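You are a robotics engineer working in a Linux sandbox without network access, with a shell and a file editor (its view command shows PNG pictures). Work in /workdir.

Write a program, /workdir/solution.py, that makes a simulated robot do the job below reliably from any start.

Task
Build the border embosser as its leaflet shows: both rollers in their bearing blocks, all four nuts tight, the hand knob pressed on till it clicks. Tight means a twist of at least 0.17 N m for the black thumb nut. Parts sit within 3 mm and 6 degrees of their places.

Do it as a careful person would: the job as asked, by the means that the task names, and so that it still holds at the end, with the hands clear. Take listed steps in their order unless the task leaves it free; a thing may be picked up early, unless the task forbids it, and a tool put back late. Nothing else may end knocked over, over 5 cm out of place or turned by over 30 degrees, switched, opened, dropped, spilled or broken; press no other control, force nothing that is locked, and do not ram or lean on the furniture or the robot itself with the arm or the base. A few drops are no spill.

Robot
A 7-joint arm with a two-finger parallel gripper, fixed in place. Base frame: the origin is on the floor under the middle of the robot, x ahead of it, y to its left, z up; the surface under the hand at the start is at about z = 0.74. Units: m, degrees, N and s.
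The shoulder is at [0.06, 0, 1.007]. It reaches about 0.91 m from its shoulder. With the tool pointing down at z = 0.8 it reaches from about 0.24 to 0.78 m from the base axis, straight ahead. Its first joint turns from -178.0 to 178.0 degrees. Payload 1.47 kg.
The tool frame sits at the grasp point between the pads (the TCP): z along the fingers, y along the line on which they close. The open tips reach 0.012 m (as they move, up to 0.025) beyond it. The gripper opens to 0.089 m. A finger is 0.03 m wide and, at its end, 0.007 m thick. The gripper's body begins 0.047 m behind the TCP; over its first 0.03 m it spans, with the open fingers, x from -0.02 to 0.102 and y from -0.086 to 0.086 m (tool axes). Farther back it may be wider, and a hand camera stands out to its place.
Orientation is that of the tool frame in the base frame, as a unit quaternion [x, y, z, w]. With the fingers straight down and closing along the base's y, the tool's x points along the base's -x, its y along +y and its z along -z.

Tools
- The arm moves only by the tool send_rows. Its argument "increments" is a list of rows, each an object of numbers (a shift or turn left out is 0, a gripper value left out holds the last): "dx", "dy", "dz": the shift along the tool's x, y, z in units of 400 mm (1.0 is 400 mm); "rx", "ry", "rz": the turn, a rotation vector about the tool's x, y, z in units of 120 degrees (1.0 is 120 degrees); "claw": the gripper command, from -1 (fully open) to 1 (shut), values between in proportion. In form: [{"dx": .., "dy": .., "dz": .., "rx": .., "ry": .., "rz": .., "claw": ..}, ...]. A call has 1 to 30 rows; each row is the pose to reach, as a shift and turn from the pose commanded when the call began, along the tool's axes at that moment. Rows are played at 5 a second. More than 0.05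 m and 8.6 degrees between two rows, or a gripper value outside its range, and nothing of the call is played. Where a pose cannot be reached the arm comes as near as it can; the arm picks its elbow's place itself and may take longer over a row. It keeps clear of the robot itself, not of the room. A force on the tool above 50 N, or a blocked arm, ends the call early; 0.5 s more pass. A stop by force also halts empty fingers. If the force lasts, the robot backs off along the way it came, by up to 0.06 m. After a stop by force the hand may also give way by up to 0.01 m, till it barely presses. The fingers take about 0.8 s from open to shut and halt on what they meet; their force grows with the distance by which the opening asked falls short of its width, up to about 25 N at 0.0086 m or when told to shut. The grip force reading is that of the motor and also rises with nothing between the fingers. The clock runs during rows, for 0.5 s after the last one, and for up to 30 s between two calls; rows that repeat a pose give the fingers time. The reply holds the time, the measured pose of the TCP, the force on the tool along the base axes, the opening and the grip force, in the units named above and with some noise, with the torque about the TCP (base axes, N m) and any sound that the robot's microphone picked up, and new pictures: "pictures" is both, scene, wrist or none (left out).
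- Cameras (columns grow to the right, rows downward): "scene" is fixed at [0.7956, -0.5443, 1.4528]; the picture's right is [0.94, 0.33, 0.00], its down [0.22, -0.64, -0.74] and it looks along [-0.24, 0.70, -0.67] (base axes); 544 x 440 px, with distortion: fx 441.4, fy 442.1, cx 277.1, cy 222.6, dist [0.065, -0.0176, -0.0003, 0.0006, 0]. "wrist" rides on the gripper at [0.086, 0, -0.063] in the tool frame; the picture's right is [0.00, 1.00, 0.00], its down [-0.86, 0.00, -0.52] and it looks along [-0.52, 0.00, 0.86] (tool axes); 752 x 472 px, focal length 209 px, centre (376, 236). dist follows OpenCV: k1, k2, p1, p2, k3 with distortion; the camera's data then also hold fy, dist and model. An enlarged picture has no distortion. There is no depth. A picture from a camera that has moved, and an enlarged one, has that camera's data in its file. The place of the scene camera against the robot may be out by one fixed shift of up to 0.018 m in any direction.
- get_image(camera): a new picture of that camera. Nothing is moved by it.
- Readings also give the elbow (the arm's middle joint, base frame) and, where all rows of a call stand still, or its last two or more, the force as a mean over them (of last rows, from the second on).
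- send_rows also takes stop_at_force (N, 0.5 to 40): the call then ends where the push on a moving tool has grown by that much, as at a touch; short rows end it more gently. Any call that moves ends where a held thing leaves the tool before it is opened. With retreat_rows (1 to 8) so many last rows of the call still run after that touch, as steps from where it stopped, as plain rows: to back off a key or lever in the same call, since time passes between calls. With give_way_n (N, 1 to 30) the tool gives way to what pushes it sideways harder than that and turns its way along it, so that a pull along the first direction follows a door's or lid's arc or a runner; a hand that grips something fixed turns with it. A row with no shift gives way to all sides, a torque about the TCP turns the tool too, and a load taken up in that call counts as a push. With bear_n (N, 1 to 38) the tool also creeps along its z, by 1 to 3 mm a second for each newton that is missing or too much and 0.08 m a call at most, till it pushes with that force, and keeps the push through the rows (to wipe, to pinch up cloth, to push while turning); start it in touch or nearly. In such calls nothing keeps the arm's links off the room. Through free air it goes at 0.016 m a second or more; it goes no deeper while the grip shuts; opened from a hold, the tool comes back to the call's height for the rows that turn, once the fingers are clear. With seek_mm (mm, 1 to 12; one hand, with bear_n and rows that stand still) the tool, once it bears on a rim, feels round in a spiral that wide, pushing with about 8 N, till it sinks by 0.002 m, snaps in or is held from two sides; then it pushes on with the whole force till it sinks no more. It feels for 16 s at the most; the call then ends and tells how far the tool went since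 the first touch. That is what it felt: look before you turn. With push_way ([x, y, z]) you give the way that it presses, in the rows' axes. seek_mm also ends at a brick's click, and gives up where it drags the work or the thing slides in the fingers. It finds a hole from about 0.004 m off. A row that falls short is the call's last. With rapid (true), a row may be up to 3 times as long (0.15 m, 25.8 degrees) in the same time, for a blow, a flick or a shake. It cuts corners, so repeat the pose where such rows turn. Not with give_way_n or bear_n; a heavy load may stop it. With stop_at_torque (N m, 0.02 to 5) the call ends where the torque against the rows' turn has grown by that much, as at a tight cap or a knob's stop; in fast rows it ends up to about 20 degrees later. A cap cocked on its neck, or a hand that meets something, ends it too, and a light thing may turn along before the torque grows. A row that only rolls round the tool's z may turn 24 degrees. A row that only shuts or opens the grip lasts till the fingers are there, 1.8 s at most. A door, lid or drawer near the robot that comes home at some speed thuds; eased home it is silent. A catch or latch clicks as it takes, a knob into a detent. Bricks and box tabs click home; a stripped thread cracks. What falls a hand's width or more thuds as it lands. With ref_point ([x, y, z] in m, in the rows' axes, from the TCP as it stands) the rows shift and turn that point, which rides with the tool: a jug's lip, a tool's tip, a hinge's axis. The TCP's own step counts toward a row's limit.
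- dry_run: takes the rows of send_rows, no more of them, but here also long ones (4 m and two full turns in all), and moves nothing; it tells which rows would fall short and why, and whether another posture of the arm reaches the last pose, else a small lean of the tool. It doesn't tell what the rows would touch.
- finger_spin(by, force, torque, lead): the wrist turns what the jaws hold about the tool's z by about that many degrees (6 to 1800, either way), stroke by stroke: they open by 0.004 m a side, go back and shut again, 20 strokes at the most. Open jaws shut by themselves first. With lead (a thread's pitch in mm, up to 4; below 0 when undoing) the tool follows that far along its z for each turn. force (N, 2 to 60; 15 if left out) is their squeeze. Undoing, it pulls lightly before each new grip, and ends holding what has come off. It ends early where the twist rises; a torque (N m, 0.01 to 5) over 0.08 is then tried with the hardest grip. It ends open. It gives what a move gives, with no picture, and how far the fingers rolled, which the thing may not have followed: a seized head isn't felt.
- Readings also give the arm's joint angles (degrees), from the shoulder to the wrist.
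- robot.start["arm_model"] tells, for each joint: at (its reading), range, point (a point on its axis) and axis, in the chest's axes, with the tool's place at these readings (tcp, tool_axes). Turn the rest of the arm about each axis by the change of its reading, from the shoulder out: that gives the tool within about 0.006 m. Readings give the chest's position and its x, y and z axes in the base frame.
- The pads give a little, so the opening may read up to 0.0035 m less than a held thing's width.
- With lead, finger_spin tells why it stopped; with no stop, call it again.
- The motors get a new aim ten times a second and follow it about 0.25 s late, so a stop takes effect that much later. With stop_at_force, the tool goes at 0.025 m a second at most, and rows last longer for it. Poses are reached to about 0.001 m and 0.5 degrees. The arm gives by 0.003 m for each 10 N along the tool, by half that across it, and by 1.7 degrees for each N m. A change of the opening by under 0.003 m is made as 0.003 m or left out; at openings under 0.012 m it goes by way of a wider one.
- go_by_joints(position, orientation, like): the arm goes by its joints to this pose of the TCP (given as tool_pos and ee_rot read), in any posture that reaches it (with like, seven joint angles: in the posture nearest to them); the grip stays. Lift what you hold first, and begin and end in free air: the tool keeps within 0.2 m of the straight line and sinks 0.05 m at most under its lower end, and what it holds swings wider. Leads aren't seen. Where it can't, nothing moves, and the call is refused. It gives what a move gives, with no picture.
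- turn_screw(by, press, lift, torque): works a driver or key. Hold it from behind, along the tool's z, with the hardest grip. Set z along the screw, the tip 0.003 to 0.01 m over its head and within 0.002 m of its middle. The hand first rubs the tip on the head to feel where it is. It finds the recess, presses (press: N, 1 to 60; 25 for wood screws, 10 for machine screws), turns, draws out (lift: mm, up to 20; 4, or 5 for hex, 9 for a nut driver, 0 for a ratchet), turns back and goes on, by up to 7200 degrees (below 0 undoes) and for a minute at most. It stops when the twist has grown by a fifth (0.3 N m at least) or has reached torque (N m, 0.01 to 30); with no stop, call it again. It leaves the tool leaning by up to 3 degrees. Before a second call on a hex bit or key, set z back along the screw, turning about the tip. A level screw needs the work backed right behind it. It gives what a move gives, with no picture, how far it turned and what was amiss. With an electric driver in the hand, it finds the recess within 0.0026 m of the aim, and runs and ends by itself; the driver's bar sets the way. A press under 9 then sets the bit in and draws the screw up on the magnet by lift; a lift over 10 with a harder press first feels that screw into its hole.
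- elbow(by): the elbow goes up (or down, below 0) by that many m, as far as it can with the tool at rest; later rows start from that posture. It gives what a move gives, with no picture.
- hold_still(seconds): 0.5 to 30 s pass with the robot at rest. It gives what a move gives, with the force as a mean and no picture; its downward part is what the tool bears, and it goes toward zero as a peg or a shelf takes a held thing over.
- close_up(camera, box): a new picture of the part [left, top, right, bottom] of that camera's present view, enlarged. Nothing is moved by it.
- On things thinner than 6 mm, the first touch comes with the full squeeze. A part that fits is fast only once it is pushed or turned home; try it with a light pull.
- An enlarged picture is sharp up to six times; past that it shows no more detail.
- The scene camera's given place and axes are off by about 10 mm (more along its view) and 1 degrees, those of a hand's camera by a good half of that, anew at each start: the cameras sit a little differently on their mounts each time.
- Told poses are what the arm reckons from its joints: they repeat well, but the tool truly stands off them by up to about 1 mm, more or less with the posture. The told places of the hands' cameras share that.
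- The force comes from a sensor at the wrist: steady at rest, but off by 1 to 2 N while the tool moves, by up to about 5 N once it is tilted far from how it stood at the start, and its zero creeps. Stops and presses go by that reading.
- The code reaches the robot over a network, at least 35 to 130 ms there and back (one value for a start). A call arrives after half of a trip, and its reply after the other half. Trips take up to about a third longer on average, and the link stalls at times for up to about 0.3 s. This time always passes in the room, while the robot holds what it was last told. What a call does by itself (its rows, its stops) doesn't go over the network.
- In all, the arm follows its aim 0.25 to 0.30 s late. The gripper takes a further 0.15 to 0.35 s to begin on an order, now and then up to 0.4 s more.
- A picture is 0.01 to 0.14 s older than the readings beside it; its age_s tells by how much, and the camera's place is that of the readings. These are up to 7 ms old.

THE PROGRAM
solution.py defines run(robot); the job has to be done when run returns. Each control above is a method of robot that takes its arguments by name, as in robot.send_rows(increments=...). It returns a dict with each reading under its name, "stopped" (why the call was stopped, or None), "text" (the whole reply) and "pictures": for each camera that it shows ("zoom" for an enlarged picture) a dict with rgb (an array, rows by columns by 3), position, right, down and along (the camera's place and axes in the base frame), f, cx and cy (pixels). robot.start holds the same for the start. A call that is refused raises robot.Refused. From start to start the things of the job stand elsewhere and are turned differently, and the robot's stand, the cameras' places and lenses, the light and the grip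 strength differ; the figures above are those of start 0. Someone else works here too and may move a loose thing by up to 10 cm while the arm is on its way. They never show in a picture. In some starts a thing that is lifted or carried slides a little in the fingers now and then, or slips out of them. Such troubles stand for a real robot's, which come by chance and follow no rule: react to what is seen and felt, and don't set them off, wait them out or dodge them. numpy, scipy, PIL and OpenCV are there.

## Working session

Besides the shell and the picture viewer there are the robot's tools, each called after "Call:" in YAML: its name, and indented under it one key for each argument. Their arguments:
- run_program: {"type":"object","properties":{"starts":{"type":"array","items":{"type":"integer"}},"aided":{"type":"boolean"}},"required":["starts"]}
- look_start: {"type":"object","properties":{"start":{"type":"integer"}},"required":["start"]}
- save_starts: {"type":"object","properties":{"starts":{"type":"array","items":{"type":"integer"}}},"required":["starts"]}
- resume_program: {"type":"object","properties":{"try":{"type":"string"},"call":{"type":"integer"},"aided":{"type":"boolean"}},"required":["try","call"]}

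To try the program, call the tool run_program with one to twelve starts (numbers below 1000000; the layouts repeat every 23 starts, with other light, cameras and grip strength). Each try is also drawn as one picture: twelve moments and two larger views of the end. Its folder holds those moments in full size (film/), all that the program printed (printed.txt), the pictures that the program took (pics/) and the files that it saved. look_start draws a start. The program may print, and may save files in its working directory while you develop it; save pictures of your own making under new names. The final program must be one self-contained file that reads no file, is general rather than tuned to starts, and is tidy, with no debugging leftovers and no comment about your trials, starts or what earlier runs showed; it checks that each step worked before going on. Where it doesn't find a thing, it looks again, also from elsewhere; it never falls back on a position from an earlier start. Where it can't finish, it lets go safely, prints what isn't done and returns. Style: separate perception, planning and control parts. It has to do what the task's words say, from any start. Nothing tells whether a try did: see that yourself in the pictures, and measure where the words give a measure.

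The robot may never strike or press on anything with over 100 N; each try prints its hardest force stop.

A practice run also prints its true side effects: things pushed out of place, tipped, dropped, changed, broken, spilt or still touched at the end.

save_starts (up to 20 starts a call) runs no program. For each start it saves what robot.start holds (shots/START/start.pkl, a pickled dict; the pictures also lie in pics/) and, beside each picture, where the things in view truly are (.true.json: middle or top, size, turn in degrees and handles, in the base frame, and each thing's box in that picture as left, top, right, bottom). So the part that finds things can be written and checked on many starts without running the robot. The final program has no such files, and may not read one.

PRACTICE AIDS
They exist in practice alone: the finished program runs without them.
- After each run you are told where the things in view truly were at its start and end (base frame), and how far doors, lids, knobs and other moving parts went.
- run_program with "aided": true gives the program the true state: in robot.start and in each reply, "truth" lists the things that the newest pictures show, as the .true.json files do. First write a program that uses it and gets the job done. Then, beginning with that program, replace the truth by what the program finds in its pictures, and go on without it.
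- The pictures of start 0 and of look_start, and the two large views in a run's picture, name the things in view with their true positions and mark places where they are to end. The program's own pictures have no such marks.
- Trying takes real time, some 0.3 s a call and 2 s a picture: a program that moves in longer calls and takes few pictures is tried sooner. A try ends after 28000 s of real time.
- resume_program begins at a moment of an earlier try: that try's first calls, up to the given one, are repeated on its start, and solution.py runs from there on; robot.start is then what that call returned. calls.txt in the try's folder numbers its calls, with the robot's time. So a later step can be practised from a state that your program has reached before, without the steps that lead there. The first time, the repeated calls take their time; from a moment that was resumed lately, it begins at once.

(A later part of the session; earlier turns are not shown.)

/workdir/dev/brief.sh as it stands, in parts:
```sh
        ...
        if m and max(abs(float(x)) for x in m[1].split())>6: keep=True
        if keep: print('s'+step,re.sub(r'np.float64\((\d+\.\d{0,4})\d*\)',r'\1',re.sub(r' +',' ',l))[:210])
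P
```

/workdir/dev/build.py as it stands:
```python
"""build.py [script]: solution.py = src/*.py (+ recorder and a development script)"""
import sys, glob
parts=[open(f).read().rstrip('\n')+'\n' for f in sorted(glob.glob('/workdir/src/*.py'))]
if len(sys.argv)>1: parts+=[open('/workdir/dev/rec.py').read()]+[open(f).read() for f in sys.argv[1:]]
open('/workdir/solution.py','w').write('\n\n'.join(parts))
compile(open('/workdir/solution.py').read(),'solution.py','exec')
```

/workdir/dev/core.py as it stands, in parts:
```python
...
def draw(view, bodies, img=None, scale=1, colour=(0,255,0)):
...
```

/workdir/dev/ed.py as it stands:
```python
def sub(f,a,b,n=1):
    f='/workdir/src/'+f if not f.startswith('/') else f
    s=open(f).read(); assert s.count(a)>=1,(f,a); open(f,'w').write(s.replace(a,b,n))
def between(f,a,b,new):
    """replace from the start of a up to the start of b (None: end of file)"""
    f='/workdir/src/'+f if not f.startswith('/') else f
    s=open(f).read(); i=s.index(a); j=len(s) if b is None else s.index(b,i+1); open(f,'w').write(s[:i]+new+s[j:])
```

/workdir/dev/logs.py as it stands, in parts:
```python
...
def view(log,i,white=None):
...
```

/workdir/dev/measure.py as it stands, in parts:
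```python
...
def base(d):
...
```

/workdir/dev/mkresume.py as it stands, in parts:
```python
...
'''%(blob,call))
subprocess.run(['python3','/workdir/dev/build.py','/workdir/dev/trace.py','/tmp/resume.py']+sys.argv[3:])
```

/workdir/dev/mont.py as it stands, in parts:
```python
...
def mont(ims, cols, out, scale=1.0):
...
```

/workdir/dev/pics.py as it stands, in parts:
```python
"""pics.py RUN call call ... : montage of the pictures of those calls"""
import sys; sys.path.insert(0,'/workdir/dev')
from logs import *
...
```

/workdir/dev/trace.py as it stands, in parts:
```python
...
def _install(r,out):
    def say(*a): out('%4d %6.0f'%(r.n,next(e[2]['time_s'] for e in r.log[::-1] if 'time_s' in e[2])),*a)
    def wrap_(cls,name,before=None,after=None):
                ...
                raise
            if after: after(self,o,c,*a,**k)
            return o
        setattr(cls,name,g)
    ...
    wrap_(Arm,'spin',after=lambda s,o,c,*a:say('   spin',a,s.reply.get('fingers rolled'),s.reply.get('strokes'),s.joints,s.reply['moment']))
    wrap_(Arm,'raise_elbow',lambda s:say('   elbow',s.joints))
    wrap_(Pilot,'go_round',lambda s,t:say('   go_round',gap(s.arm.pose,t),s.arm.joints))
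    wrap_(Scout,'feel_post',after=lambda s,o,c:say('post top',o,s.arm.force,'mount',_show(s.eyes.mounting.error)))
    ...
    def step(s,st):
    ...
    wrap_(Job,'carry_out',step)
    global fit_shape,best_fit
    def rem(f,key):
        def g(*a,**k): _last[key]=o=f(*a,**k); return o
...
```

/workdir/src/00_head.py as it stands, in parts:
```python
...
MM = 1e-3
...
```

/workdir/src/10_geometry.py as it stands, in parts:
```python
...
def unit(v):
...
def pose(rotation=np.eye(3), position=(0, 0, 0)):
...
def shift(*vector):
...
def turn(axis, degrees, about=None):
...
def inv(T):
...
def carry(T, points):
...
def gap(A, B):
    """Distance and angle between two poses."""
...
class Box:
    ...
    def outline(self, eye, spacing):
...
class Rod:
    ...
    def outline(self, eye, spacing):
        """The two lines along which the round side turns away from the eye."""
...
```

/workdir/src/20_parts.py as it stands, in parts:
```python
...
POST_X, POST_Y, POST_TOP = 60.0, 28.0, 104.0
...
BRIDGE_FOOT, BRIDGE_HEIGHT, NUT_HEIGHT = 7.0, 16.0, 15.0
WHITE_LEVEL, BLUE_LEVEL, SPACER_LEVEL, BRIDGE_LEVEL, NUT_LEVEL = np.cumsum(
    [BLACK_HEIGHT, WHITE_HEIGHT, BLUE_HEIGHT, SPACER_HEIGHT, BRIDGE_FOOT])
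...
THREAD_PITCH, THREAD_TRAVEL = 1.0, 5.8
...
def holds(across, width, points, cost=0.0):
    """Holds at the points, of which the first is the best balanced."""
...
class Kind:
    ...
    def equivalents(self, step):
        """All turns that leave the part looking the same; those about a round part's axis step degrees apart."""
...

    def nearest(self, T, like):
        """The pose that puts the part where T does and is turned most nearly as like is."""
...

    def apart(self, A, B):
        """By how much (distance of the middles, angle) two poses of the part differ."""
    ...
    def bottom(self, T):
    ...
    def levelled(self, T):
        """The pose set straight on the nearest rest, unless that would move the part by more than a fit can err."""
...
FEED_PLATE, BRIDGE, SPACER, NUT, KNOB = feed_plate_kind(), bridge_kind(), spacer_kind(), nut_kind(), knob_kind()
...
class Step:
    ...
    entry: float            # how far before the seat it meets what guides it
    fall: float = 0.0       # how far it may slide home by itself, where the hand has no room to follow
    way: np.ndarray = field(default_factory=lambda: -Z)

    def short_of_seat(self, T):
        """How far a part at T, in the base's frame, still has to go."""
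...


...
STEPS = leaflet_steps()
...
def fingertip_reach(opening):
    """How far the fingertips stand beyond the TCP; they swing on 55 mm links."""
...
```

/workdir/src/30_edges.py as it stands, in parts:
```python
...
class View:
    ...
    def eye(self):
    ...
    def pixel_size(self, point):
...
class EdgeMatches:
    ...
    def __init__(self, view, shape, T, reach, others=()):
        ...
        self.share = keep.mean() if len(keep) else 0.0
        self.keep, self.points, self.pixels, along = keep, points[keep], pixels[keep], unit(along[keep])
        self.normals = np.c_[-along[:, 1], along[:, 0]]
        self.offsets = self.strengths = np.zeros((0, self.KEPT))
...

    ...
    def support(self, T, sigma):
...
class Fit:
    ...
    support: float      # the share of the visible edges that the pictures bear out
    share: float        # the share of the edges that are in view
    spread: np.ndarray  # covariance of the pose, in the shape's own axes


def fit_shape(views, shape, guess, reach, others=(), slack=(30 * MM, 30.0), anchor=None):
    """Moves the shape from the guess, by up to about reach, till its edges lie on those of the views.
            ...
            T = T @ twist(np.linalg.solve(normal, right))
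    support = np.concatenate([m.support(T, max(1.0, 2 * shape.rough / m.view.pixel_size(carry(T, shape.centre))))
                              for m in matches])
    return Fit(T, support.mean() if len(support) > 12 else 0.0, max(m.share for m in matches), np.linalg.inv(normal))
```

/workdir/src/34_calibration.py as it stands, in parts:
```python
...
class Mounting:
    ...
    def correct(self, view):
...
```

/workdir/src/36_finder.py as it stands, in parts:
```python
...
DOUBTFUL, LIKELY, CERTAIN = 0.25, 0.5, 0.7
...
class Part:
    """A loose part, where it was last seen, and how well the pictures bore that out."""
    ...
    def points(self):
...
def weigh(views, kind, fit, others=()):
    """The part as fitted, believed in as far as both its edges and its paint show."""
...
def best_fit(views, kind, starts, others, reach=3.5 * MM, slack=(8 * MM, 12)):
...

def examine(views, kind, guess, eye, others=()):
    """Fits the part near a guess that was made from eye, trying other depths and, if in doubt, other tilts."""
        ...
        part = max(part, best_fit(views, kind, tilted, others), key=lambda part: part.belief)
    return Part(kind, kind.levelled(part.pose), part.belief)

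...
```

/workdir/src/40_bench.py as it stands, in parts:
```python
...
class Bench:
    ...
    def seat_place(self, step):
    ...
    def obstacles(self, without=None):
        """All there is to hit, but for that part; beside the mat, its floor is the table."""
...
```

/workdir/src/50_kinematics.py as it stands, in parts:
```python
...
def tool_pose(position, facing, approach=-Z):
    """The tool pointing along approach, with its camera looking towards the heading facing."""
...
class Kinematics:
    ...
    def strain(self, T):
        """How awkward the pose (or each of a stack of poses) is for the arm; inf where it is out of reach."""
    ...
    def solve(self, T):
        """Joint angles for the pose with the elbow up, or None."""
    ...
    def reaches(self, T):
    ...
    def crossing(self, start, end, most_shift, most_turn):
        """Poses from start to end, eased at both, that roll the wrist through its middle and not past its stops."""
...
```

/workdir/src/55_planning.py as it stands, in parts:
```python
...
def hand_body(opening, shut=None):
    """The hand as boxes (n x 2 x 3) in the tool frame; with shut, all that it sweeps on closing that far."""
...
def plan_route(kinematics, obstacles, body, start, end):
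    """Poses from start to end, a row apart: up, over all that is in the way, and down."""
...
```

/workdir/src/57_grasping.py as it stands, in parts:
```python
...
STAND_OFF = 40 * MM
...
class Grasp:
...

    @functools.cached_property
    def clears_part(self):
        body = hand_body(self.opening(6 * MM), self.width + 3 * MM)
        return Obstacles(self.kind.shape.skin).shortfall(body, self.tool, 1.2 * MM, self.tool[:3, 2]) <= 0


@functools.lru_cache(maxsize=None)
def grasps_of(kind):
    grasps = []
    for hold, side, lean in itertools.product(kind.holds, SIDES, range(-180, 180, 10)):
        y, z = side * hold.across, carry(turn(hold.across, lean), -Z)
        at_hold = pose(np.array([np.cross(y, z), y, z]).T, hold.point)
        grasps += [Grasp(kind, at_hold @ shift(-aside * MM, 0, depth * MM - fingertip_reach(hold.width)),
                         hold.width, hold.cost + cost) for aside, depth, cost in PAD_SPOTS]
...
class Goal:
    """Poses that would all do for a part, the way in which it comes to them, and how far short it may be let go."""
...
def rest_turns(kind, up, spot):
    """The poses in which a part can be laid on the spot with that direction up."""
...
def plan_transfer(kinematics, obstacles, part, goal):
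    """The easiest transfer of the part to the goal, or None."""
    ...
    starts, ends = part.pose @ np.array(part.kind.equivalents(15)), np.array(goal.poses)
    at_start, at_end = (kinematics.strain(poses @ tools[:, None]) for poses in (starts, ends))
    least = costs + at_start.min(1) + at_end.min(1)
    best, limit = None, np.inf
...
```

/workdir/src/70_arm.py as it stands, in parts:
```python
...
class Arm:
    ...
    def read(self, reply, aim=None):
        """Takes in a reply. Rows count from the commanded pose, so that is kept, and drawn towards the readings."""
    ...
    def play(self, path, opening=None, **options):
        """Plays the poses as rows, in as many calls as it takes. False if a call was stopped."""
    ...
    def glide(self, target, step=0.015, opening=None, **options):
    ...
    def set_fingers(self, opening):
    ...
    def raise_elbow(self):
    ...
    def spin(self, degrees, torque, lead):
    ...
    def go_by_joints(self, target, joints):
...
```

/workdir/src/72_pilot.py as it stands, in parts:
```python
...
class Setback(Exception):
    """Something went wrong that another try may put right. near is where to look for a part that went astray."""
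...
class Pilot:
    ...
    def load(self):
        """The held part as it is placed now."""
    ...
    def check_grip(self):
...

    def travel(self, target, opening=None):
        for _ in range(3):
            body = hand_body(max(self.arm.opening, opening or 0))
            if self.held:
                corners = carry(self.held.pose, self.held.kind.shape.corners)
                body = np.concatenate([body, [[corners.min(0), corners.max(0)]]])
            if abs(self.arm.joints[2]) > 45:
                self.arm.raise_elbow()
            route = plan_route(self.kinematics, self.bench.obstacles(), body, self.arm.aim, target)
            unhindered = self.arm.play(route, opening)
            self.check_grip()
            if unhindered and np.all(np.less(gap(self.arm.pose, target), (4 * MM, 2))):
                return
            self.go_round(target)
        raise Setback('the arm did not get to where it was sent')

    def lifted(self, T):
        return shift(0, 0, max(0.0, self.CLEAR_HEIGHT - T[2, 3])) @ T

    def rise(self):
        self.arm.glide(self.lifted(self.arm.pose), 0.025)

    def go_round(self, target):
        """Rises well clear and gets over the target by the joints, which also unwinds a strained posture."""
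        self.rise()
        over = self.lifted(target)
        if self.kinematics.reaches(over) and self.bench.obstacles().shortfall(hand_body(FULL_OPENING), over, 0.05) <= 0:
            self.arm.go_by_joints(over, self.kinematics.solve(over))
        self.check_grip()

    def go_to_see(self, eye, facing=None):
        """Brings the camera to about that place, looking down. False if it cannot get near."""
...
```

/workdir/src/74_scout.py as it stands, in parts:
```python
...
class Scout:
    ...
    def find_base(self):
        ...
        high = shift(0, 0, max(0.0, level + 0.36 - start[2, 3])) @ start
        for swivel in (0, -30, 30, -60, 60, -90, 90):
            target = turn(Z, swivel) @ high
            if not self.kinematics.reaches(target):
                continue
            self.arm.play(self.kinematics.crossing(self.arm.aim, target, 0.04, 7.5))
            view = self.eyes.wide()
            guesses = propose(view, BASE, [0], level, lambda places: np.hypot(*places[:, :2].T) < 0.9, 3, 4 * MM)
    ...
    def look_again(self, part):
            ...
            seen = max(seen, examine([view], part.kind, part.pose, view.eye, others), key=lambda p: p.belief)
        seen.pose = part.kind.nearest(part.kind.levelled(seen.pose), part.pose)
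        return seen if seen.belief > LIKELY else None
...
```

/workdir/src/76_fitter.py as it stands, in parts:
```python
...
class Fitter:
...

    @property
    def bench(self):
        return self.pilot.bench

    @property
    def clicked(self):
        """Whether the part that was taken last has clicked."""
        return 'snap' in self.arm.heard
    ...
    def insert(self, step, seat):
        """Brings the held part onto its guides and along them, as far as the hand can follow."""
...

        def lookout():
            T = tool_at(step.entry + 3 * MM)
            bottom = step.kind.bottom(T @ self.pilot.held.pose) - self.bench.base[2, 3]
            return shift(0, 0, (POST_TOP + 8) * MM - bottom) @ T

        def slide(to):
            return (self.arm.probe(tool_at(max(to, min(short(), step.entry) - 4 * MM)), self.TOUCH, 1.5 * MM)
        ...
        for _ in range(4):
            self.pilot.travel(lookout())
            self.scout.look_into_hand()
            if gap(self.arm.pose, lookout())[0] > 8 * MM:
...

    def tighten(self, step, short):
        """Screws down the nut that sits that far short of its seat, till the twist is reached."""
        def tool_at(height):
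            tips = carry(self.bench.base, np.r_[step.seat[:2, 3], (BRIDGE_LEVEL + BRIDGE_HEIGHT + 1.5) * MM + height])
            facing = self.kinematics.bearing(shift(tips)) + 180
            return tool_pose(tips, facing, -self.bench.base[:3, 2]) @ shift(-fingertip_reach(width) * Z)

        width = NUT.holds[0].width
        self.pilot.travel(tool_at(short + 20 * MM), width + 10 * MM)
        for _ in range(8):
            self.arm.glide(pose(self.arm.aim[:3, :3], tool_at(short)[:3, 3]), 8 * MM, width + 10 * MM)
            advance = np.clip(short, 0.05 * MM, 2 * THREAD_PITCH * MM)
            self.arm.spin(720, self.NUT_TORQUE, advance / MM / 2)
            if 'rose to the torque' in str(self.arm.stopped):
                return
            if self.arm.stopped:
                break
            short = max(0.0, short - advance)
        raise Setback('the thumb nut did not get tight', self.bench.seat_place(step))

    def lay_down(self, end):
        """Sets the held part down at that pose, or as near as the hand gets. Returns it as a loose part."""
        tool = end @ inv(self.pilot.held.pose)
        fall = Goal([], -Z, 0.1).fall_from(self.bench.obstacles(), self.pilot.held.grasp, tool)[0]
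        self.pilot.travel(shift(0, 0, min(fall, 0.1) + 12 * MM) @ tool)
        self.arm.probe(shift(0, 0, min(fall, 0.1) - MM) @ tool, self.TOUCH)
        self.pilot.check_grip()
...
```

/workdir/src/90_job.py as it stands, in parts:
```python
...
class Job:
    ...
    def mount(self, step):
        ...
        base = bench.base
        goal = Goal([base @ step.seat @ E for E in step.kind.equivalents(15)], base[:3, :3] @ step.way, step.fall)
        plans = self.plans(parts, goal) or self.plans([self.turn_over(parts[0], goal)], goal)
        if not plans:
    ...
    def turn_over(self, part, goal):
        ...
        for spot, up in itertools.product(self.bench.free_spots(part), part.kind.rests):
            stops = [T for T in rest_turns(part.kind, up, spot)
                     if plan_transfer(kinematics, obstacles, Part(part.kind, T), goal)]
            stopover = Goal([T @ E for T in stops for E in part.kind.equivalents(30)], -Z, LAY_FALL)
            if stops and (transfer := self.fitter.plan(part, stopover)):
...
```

```bash
cd /workdir; python3 - <<'E'
import sys; sys.path.insert(0,'/workdir/dev')
from ed import *
# look-alikes
sub('20_parts.py','''    def nearest(self, T, like):''','''    @functools.cached_property
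    def look_alikes(self):
        """The turns that change how the part lies but hardly its outline."""
        painted = np.vstack([solid.corners() for solid in self.shape.solids if solid.painted])
        size, middle = np.ptp(painted, axis=0), (painted.min(0) + painted.max(0)) / 2
        found = [np.eye(4)]
        for R in Rotation.create_group('O').as_matrix():
            T = pose(R, middle - R @ middle)
            if np.allclose(np.abs(R) @ size, size, rtol=0.08) and all(self.apart(T, U)[1] > 45 for U in found):
                found.append(T)
        return found[1:]

    def nearest(self, T, like):''')
sub('30_edges.py','''    share: float        # the share of the edges that are in view
''','''    evidence: float     # by how many edge points those that are borne out outnumber the others
    share: float        # the share of the edges that are in view
''')
sub('30_edges.py','''    return Fit(T, support.mean() if len(support) > 12 else 0.0, max(m.share for m in matches), np.linalg.inv(normal))''','''    return Fit(T, support.mean() if len(support) > 12 else 0.0, (2 * support - 1).sum(),
               max(m.share for m in matches), np.linalg.inv(normal))''')
sub('36_finder.py','''def examine(views''','''def likeliest_turn(views, part, others):
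    """The part as it is, or turned in a look-alike way that fits its holes and notches clearly better."""
    kind = part.kind
    if part.belief < DOUBTFUL or not kind.look_alikes:
        return part
    same, *turned = (fit_shape(views, kind.shape, part.pose @ T, 1.5 * MM, others, (1.5 * MM, 2))
                     for T in [np.eye(4)] + kind.look_alikes)
    best = max(turned, key=lambda fit: fit.evidence)
    return weigh(views, kind, best, others) if best.evidence > same.evidence + 8 else part


def examine(views''')
sub('36_finder.py','''    return Part(kind, kind.levelled(part.pose), part.belief)''','''    part = likeliest_turn(views, part, others)
    return Part(kind, kind.levelled(part.pose), part.belief)''')
sub('74_scout.py','''        seen.pose = part.kind.nearest(part.kind.levelled''','''        seen = likeliest_turn([view], seen, others)
        seen.pose = part.kind.nearest(part.kind.levelled''')
# start
sub('74_scout.py','''            target = turn(Z, swivel) @ high
            if not self.kinematics.reaches(target):
                continue
            self.arm.play(self.kinematics.crossing(self.arm.aim, target, 0.04, 7.5))
''','''            self.arm.glide(turn(Z, swivel) @ high, 0.04)
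''')
sub('74_scout.py',"(0, -30, 30, -60, 60, -90, 90)","(0, 30, 60, -30, -60)")
# posture
between('72_pilot.py','    def travel(','    def go_to_see','''    def travel(self, target, opening=None):
        for attempt in range(4):
            body = hand_body(max(self.arm.opening, opening or 0))
            if self.held:
                corners = carry(self.held.pose, self.held.kind.shape.corners)
                body = np.concatenate([body, [[corners.min(0), corners.max(0)]]])
            if abs(self.arm.joints[2]) > 35:
                self.arm.raise_elbow()
            if abs(self.arm.joints[2]) > 75 or attempt == 2:
                self.unwind()
            route = plan_route(self.kinematics, self.bench.obstacles(), body, self.arm.aim, target)
            unhindered = self.arm.play(route, opening)
            self.check_grip()
            if unhindered and np.all(np.less(gap(self.arm.pose, target), (4 * MM, 2))):
                return
        raise Setback('the arm did not get to where it was sent')

    def rise(self):
        self.arm.glide(shift(0, 0, max(0.0, self.CLEAR_HEIGHT - self.arm.pose[2, 3])) @ self.arm.pose, 0.025)

    def unwind(self):
        """Brings an arm that has wound itself up back into its plain posture, high over the near side of the table."""
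        self.rise()
        bearing = self.kinematics.bearing(self.arm.pose)
        plain = tool_pose(carry(turn(Z, bearing), (0.5, 0, self.CLEAR_HEIGHT)), bearing + 180)
        self.arm.play(self.kinematics.crossing(self.arm.aim, plain, 0.04, 7.5))
        self.check_grip()
        self.arm.go_by_joints(plain, self.kinematics.solve(plain))
        self.check_grip()

''')
sub('/workdir/dev/trace.py',"""wrap_(Pilot,'go_round',lambda s,t:say('   go_round',gap(s.arm.pose,t),s.arm.joints))""","""wrap_(Pilot,'unwind',lambda s:say('   go_round (unwind)',s.arm.joints))
    wrap_(Pilot,'travel',lambda s,*a:r.n,lambda s,o,c,t,*a:sum(e[0]=='send_rows' for e in r.log[c+1:])>2 and say('   go_round: long travel',r.n-c,s.arm.joints))""")
sub('/workdir/dev/trace.py',"""    wrap_(Arm,'raise_elbow',lambda s:say('   elbow',s.joints))\n""","")
sub('/workdir/dev/trace.py',"""    global fit_shape,best_fit
""","""    global fit_shape,best_fit,likeliest_turn
    def lt(v,p,o,f=likeliest_turn):
        q=f(v,p,o)
        if q is not p and p.belief>.5: say('   stock: turned',p.kind.name,'%.2f -> %.2f'%(p.belief,q.belief),len(v))
        return q
    likeliest_turn=lt
""")
# tighten
between('76_fitter.py','    def tighten(','    def lay_down','''    def tighten(self, step, short):
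        """Screws down the nut that sits that far short of its seat, till the twist is reached.

        The fingertips sweep over the bridge's beam, so they stay just above it and follow the nut only in part.
        """
        def tool_at(height):
            level = (BRIDGE_LEVEL + BRIDGE_HEIGHT + 1.4) * MM + height
            tips = carry(self.bench.base, np.r_[step.seat[:2, 3], level])
            facing = self.kinematics.bearing(shift(tips)) + 180
            return tool_pose(tips, facing, -self.bench.base[:3, 2]) @ shift(-fingertip_reach(width) * Z)

        width, follow = NUT.holds[0].width, 0.3
        self.pilot.travel(tool_at(25 * MM), width + 10 * MM)
        for _ in range(int(THREAD_TRAVEL / THREAD_PITCH) + 5):
            self.arm.glide(tool_at(follow * short), 8 * MM, width + 10 * MM)
            advance = np.clip(short, 0.1 * MM, THREAD_PITCH * MM)
            self.arm.spin(360, self.NUT_TORQUE, follow * advance / MM)
            if 'rose to the torque' in str(self.arm.stopped):
                return
            if self.arm.stopped:
                self.arm.set_fingers(width + 10 * MM)
                break
            short = max(0.0, short - advance)
        raise Setback('the thumb nut did not get tight', self.bench.seat_place(step))

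''')
# reach of the lookout
sub('57_grasping.py','''    fall: float

''','''    fall: float
    lead_in: np.ndarray = field(default_factory=lambda: 30 * MM * Z)  # from the goal to where the part arrives first

''')
sub('57_grasping.py','''    at_start, at_end = (kinematics.strain(poses @ tools[:, None]) for poses in (starts, ends))
''','''    at_start, at_end = (np.maximum(kinematics.strain(poses @ tools[:, None]),
                                   kinematics.strain(shift(beyond) @ poses @ tools[:, None]))
                        for poses, beyond in ((starts, STAND_OFF * Z), (ends, goal.lead_in)))
''')
sub('20_parts.py','''    def short_of_seat(''','''    @property
    def lead_in(self):
        """The shift from the seat to where the part hangs before its guides, clear above the posts."""
        before = -(self.entry + 3 * MM) * self.way
        return np.r_[before[:2], (POST_TOP + 8) * MM - self.kind.bottom(self.seat)]

    def short_of_seat(''')
between('76_fitter.py','        def lookout():','        def slide','''        def lookout():
            return self.bench.base @ shift(step.lead_in) @ seat @ inv(self.pilot.held.pose)

''')
sub('76_fitter.py','''            self.pilot.travel(lookout())
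''','''            if not self.kinematics.reaches(lookout()):
                raise Setback(f'the {step.kind.name} has shifted too far in the fingers')
            self.pilot.travel(lookout())
''')
sub('90_job.py','''        goal = Goal([base @ step.seat @ E for E in step.kind.equivalents(15)], base[:3, :3] @ step.way, step.fall)
''','''        goal = Goal([base @ step.seat @ E for E in step.kind.equivalents(15)], base[:3, :3] @ step.way, step.fall,
                    base[:3, :3] @ step.lead_in)
''')
between('90_job.py','            stops = [T for T','            stopover =','''            onward = [plan_transfer(kinematics, obstacles, Part(part.kind, T), goal) for T in rest_turns(part.kind, up, spot)]
            onward = sorted(filter(None, onward), key=lambda transfer: transfer.cost)
            stops = [transfer.start for transfer in onward if transfer.cost < onward[0].cost + 20]
''')
E
python3 dev/lint.py; cat > /tmp/a.py <<'E'
import sys,time; sys.path.insert(0,'/workdir/dev')
from logs import *
for k in Scout.KINDS: print(k.name,len(k.look_alikes),end='; ')
print()
for run in ('014_start0','014_start3','014_start4','014_start6'):
    log=load(run); st=pickle.load(open(f'/workdir/runs/{run}/states.pkl','rb')); kinds={k.name:k for k in Scout.KINDS}
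    L=open(f'/workdir/runs/{run}/trace.txt').read().split('\n'); out=[]
    for l in L:
        if 'look_again (' not in l: continue
        i=int(l.split()[0])
        if i>330 and run[-1]=='0': continue
        s=st[max(x for x in st if x<i)]; m=Mounting(*s['mount']); v=m.correct(view(log,i,s['white']))
        kind=STEPS[len(s['done'])].kind
        c=[Part(kind,e[1]) for e in s['loose'] if e[0]==kind.name]
        if not c or not kind.look_alikes: continue
        p=min(c,key=lambda p:np.linalg.norm(p.middle-v.tool[:3,3]))
        if np.linalg.norm(p.middle-v.tool[:3,3])>0.1: continue
        p=best_fit([v],kind,[p.pose],(),slack=(3*MM,6))
        fs=[fit_shape([v],kind.shape,p.pose@T,1.5*MM,(),(1.5*MM,2)) for T in [np.eye(4)]+kind.look_alikes]
        out.append('%d %s %.2f %s'%(i,kind.name[:5],p.belief,[round(f.evidence) for f in fs]))
    print(run,' | '.join(out))
E
python3 /tmp/a.py
```

```text
undefined []
unused ['run']
long [(376, 121), (751, 122), (1192, 125), (1206, 123), (1389, 123), (1428, 121), (1789, 132), (2039, 121), (2042, 126)]
black bearing block 1; rubber roller 0; feed plate 1; white bearing block 0; gold roller 1; blue bearing block 3; spacer 0; bridge 1; thumb nut 1; hand knob 1; 
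014_start0 33 black 0.80 [122, 104] | 54 black 0.92 [172, 143] | 96 feed  0.80 [242, -123] | 156 gold  0.75 [133, 76] | 178 blue  0.91 [175, 114, 59, 45] | 199 blue  0.58 [35, 51, 173, 101] | 215 blue  0.62 [49, 28, 101, 165]
014_start3 30 black 0.84 [145, 123] | 56 black 0.89 [162, 136] | 76 black 0.81 [128, 105] | 120 feed  0.70 [157, -175] | 199 gold  0.71 [113, 52] | 220 blue  0.83 [115, 95, 117, 40] | 239 blue  0.87 [164, 138, 134, 118] | 346 bridg 0.84 [267, 8] | 366 thumb 0.90 [194, -32] | 399 thumb 0.86 [176, -30] | 432 thumb 0.90 [195, -27] | 463 thumb 0.88 [186, -23] | 497 hand  0.85 [181, 145]
014_start4 38 black 0.85 [147, 119] | 59 black 0.93 [177, 152] | 102 feed  0.80 [261, -111] | 163 gold  0.79 [159, 101] | 184 blue  0.91 [137, 119, 138, 63] | 204 blue  0.88 [130, 112, 49, 122] | 306 bridg 0.89 [300, -16] | 326 thumb 0.91 [202, -14] | 342 thumb 0.88 [187, -12] | 375 thumb 0.89 [190, -16] | 414 thumb 0.89 [190, -9] | 445 thumb 0.91 [202, -18] | 478 hand  0.88 [196, 164]
014_start6 33 black 0.92 [175, 147] | 54 black 0.91 [210, 192] | 96 feed  0.74 [193, -113] | 155 gold  0.79 [160, 93] | 175 blue  0.89 [136, 122, 128, 72] | 194 blue  0.90 [137, 118, 136, 66] | 295 bridg 0.89 [308, -1] | 317 thumb 0.90 [197, -27] | 349 thumb 0.90 [197, -24] | 380 thumb 0.90 [200, -26] | 412 thumb 0.86 [177, -17] | 445 hand  0.89 [201, 165]
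```

```bash
cd /workdir; cat > /tmp/a.py <<'E'
import sys,time; sys.path.insert(0,'/workdir/dev')
from logs import *
from mont import mont
ims=[]
for run,i in (('014_start4',184),):
    log=load(run); st=pickle.load(open(f'/workdir/runs/{run}/states.pkl','rb'))
    s=st[max(x for x in st if x<i)]; m=Mounting(*s['mount']); v=m.correct(view(log,i,s['white']))
    kind=STEPS[len(s['done'])].kind
    p=min([Part(kind,e[1]) for e in s['loose'] if e[0]==kind.name],key=lambda p:np.linalg.norm(p.middle-v.tool[:3,3]))
    p=best_fit([v],kind,[p.pose],(),slack=(3*MM,6))
    for T in [np.eye(4)]+kind.look_alikes:
        f=fit_shape([v],kind.shape,p.pose@T,1.5*MM,(),(1.5*MM,2)); print(f.evidence,f.support)
        ims.append(draw(v,[(kind.shape,f.pose)])[:,226:526])
mont(ims,4,'/workdir/view/a.png',1.2)
E
python3 /tmp/a.py
```

```text
137.3597018193263 0.9088086363670426
118.56206971400803 0.7949305216766368
137.70632927375004 0.7993615853777175
62.74552566214952 0.7193899498676557
```

View /workdir/view/a.png

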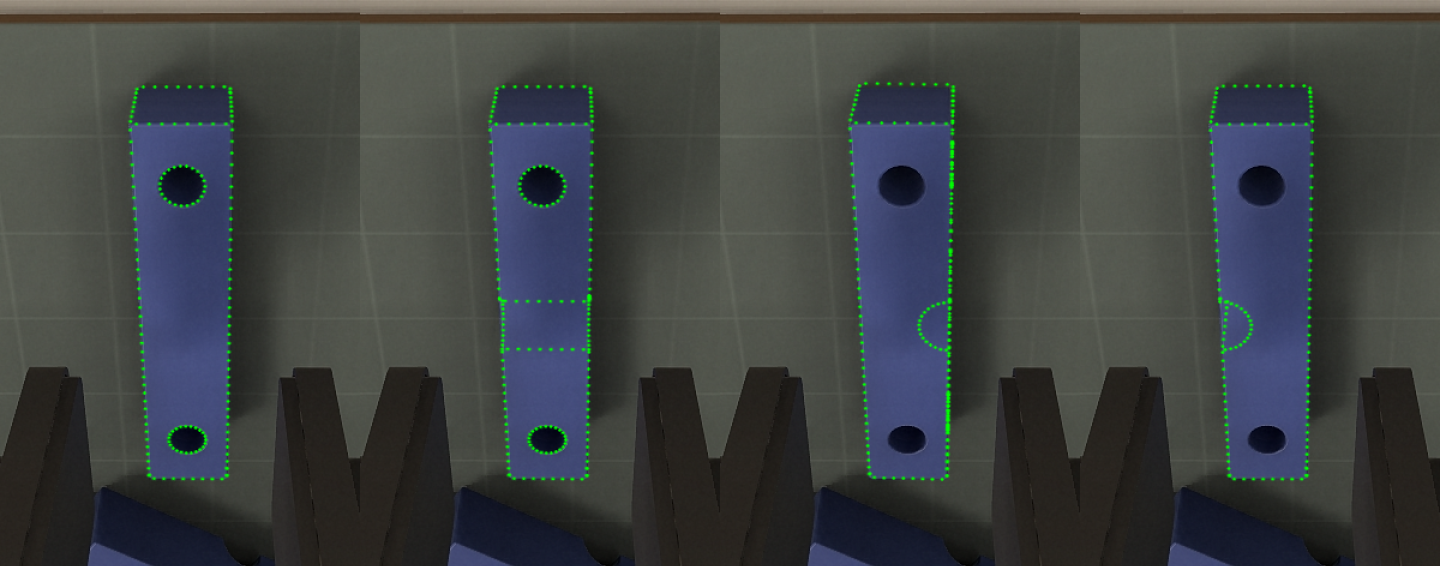

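```bash
cd /workdir; python3 - <<'E'
import sys; sys.path.insert(0,'/workdir/dev')
from ed import *
sub('30_edges.py','''        self.keep, self.points, self.pixels, along = keep, points[keep], pixels[keep], unit(along[keep])
''','''        self.points, self.pixels, along = points[keep], pixels[keep], unit(along[keep])
        cells = np.floor(self.pixels * view.pixel_size(carry(T, shape.centre)) / (2 * MM))
        self.distinct = np.unique(cells, axis=0, return_index=True)[1]
''')
between('30_edges.py',"    support = np.concatenate([m.support",None,'''    supports = [m.support(T, max(1.0, 2 * shape.rough / m.view.pixel_size(carry(T, shape.centre)))) for m in matches]
    evidence = sum((2.5 * support[m.distinct] - 1.5).sum() for m, support in zip(matches, supports))
    support = np.concatenate(supports)
    return Fit(T, support.mean() if len(support) > 12 else 0.0, evidence, max(m.share for m in matches),
               np.linalg.inv(normal))
''')
sub('30_edges.py',"# by how many edge points those that are borne out outnumber the others","# the length of the edges that are borne out, less that of those that are not")
E
grep -n "\.keep" src/*.py; cat > /tmp/b.py <<'E'
import sys,time; sys.path.insert(0,'/workdir/dev')
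from logs import *
for run in ('014_start0','014_start3','014_start4','014_start6'):
    log=load(run); st=pickle.load(open(f'/workdir/runs/{run}/states.pkl','rb')); kinds={k.name:k for k in Scout.KINDS}
    L=open(f'/workdir/runs/{run}/trace.txt').read().split('\n'); out=[]
    for l in L:
        if 'look_again (' not in l: continue
        i=int(l.split()[0])
        if i>330 and run[-1]=='0': continue
        s=st[max(x for x in st if x<i)]; m=Mounting(*s['mount']); v=m.correct(view(log,i,s['white']))
        kind=STEPS[len(s['done'])].kind
        c=[Part(kind,e[1]) for e in s['loose'] if e[0]==kind.name]
        if not c or not kind.look_alikes or kind in(NUT,BRIDGE,FEED_PLATE): continue
        p=min(c,key=lambda p:np.linalg.norm(p.middle-v.tool[:3,3]))
        if np.linalg.norm(p.middle-v.tool[:3,3])>0.1: continue
        p=best_fit([v],kind,[p.pose],(),slack=(3*MM,6))
        fs=[fit_shape([v],kind.shape,p.pose@T,1.5*MM,(),(1.5*MM,2)) for T in [np.eye(4)]+kind.look_alikes]
        out.append('%d %s %.2f %s'%(i,kind.name[:5],p.belief,[round(f.evidence) for f in fs]))
    print(run,' | '.join(out))
E
python3 /tmp/b.py; cat dev/t3.py; cat dev/surv.py
```

```text
014_start0 33 black 0.80 [69, 59] | 54 black 0.92 [109, 96] | 156 gold  0.75 [76, 41] | 178 blue  0.91 [132, 84, 78, 73] | 199 blue  0.58 [43, 53, 134, 81] | 215 blue  0.62 [51, 37, 75, 123]
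014_start3 30 black 0.84 [86, 75] | 56 black 0.89 [100, 86] | 76 black 0.81 [74, 61] | 199 gold  0.71 [56, 17] | 220 blue  0.83 [69, 43, 31, 16] | 239 blue  0.87 [83, 57, 44, 35] | 497 hand  0.85 [88, 66]
014_start4 38 black 0.85 [90, 76] | 59 black 0.93 [108, 100] | 163 gold  0.79 [100, 63] | 184 blue  0.91 [91, 59, 45, 41] | 204 blue  0.88 [88, 60, 31, 32] | 478 hand  0.88 [95, 79]
014_start6 33 black 0.92 [108, 93] | 54 black 0.91 [117, 98] | 155 gold  0.79 [96, 59] | 175 blue  0.89 [89, 63, 45, 39] | 194 blue  0.90 [89, 62, 48, 35] | 445 hand  0.89 [92, 77]
from surv import *
import time,sys
KINDS=list(NAMES.values())
for s in map(int,sys.argv[1:]):
    log,m,B=prepared(s); t0=time.time()
    t=[m.correct(v) for v in tagged(log,'tile')]
    b=Bench(B); b.board=find_board(triangulate_features(*[m.correct(v) for v in tagged(log,'leaf')]),0.74)
    F=[]
    for k in KINDS:
        f=find_parts(t,k,b.wanted(k),range(k.usual_rests),b.mat_level-MM,lambda p:b.before_board(p)&~b.over_base(p),b.bodies()); F+=f
    b.take_stock(F)
    rest=[p for p in without_overlaps(F) if p not in b.loose]
    b.mat=find_mat(t,B[:3,3],b.mat_level,b.bodies()); q=carry(inv(B),np.c_[b.mat,[0.746]*4])
    kn=b.loose_of(KNOB)[0]
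    print(s,'%.0fs'%(time.time()-t0),len(b.loose),'worst',[(p.kind.name[:5],round(p.belief,2)) for p in b.loose[-2:]],'false',[(p.kind.name[:5],round(p.belief,2),(carry(inv(B),p.middle)[:2]*1000).round()) for p in rest[:2]],'mat',(np.r_[q.min(0)[:2],q.max(0)[:2]]*1000).round(),'knob',(inv(B)@kn.pose)[0,0].round(2),'tilts',[round(angle_between(p.pose[:3,2],Z)) for p in b.loose if angle_between(p.pose[:3,2],Z)>0.1 and p.kind.axis is not X],[th['tilt'] for th in truth(log) if 0<th['tilt']<80])
    pickle.dump([(p.kind.name,p.pose,p.belief) for p in b.loose],open(f'/tmp/found{s}.pkl','wb'))
from logs import *
RUNS={s:('010' if s in(0,2) else '011')+f'_start{s}' for s in range(12)}
NAMES={'black bearing block':BLACK_BLOCK,'white bearing block':WHITE_BLOCK,'blue bearing block':BLUE_BLOCK,'black rubber roller':RUBBER_ROLLER,'gold pattern roller':GOLD_ROLLER,'silver feed plate':FEED_PLATE,'cream bridge':BRIDGE,'red spacer':SPACER,'black thumb nut':NUT,'purple hand knob':KNOB}
def truth(log):
    out=[]
    for e in log:
        t=e[2].get('truth') or []
        for th in (t['things'] if isinstance(t,dict) else t):
            if not any(o['name']==th['name'] and np.linalg.norm(np.subtract(o['centre'],th['centre']))<0.005 for o in out): out.append(th)
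    return out
def prepared(s):
    import os
    log=load(RUNS[s]); v0=view(log,0); f=f'/tmp/cal{s}.pkl'
    if not os.path.exists(f):
        B=propose(v0,BASE,[0],0.746,lambda p:np.hypot(p[:,0],p[:,1])<0.9,4,4*MM)[0][1]
        cal=tagged(log,'cal')+tagged(log,'tile')[1:3]
        F=[fit_shape([v],BASE.shape,propose(v,BASE,[0],0.746,lambda p:np.linalg.norm(p-B[:3,3],axis=1)<0.05,1)[0][1],5*MM,slack=(0.015,1.5)) for v in cal]
        F=[fit_shape([v],BASE.shape,q.pose,1.5*MM,slack=(0.015,1.5)) for v,q in zip(cal,F)]
        m=Mounting(inv(v0.tool)@v0.told); B=m.calibrate(cal,F,0.760)
        print([round(float(q.support),2) for q in F],show(m.error))
        pickle.dump((m.told,m.error,m.offset,B),open(f,'wb'))
    a,b,c,B=pickle.load(open(f,'rb')); m=Mounting(a,b,c)
    return log,m,B
```

```bash
cd /workdir; sed -i 's/same.evidence + 8/same.evidence + 4/' src/36_finder.py; cd dev; (timeout 560 python3 t3.py 0 1 2 3 4 5 > /tmp/o1 2>&1 &  timeout 560 python3 t3.py 6 7 8 9 10 11 > /tmp/o2 2>&1; wait); cat /tmp/o1 /tmp/o2 | sed 's/np.float64//g; s/array//g' | cut -c1-330
```

```text
0 43s 19 worst [('thumb', (0.68)), ('gold ', (0.68))] false [('thumb', (0.19), ([-237.,  175.])), ('thumb', (0.17), ([249., 148.]))] mat [-392. -249.  397.   88.] knob 1.0 tilts [13] [13]
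1 36s 19 worst [('space', (0.73)), ('gold ', (0.71))] false [('thumb', (0.11), ([-203., -178.]))] mat [-390. -246.  403.   85.] knob 1.0 tilts [7] [7]
2 36s 19 worst [('thumb', (0.73)), ('gold ', (0.72))] false [('thumb', (0.46), ([710., 199.])), ('thumb', (0.14), ([-197., -183.]))] mat [-419. -262.  413.  121.] knob 1.0 tilts [15, 11, 29, 10, 49] [15, 11, 10, 27]
3 40s 19 worst [('feed ', (0.69)), ('gold ', (0.67))] false [('thumb', (0.4), ([720., 211.])), ('feed ', (0.31), ([-104., -171.]))] mat [-398. -249.  395.  105.] knob 1.0 tilts [9, 172] [7, 9]
4 36s 19 worst [('space', (0.73)), ('gold ', (0.73))] false [('thumb', (0.17), ([-222., -242.]))] mat [-399. -242.  395.   85.] knob 1.0 tilts [11] [11]
5 38s 19 worst [('thumb', (0.73)), ('gold ', (0.68))] false [('thumb', (0.13), ([-189., -178.]))] mat [-390. -238.  399.   86.] knob 1.0 tilts [] []
6 37s 19 worst [('space', (0.75)), ('gold ', (0.73))] false [('white', (0.55), ([-319., -199.])), ('thumb', (0.48), ([727., 211.]))] mat [-413. -244.  397.   84.] knob 1.0 tilts [14, 6, 12, 7, 7] [6, 14, 7, 12]
7 39s 19 worst [('feed ', (0.7)), ('gold ', (0.68))] false [('feed ', (0.47), ([695.,  91.])), ('feed ', (0.46), ([-139., -164.]))] mat [-395. -238.  390.   94.] knob 1.0 tilts [6, 11, 7] [5, 7, 11]
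8 35s 19 worst [('space', (0.76)), ('gold ', (0.71))] false [] mat [-396. -245.  400.   89.] knob 1.0 tilts [5, 11] [4, 11]
9 40s 19 worst [('gold ', (0.67)), ('feed ', (0.66))] false [('feed ', (0.48), ([-290., -192.])), ('thumb', (0.12), ([-104., -179.]))] mat [-395. -239.  395.  107.] knob 1.0 tilts [6, 15] [5, 16]
10 36s 19 worst [('space', (0.76)), ('gold ', (0.71))] false [('thumb', (0.18), ([ 60., 135.])), ('thumb', (0.15), ([109., 136.]))] mat [-401. -240.  397.   96.] knob 1.0 tilts [7, 6] [6, 6]
11 38s 19 worst [('thumb', (0.73)), ('gold ', (0.69))] false [('thumb', (0.16), ([ -43., -179.])), ('thumb', (0.09), ([-193., -171.]))] mat [-410. -240.  405.   92.] knob 1.0 tilts [8, 9, 6, 11, 49] [6, 8, 11, 45]
```

```bash
cd /workdir; python3 dev/build.py dev/trace.py dev/exp_hold.py
```

```text
(no output)
```

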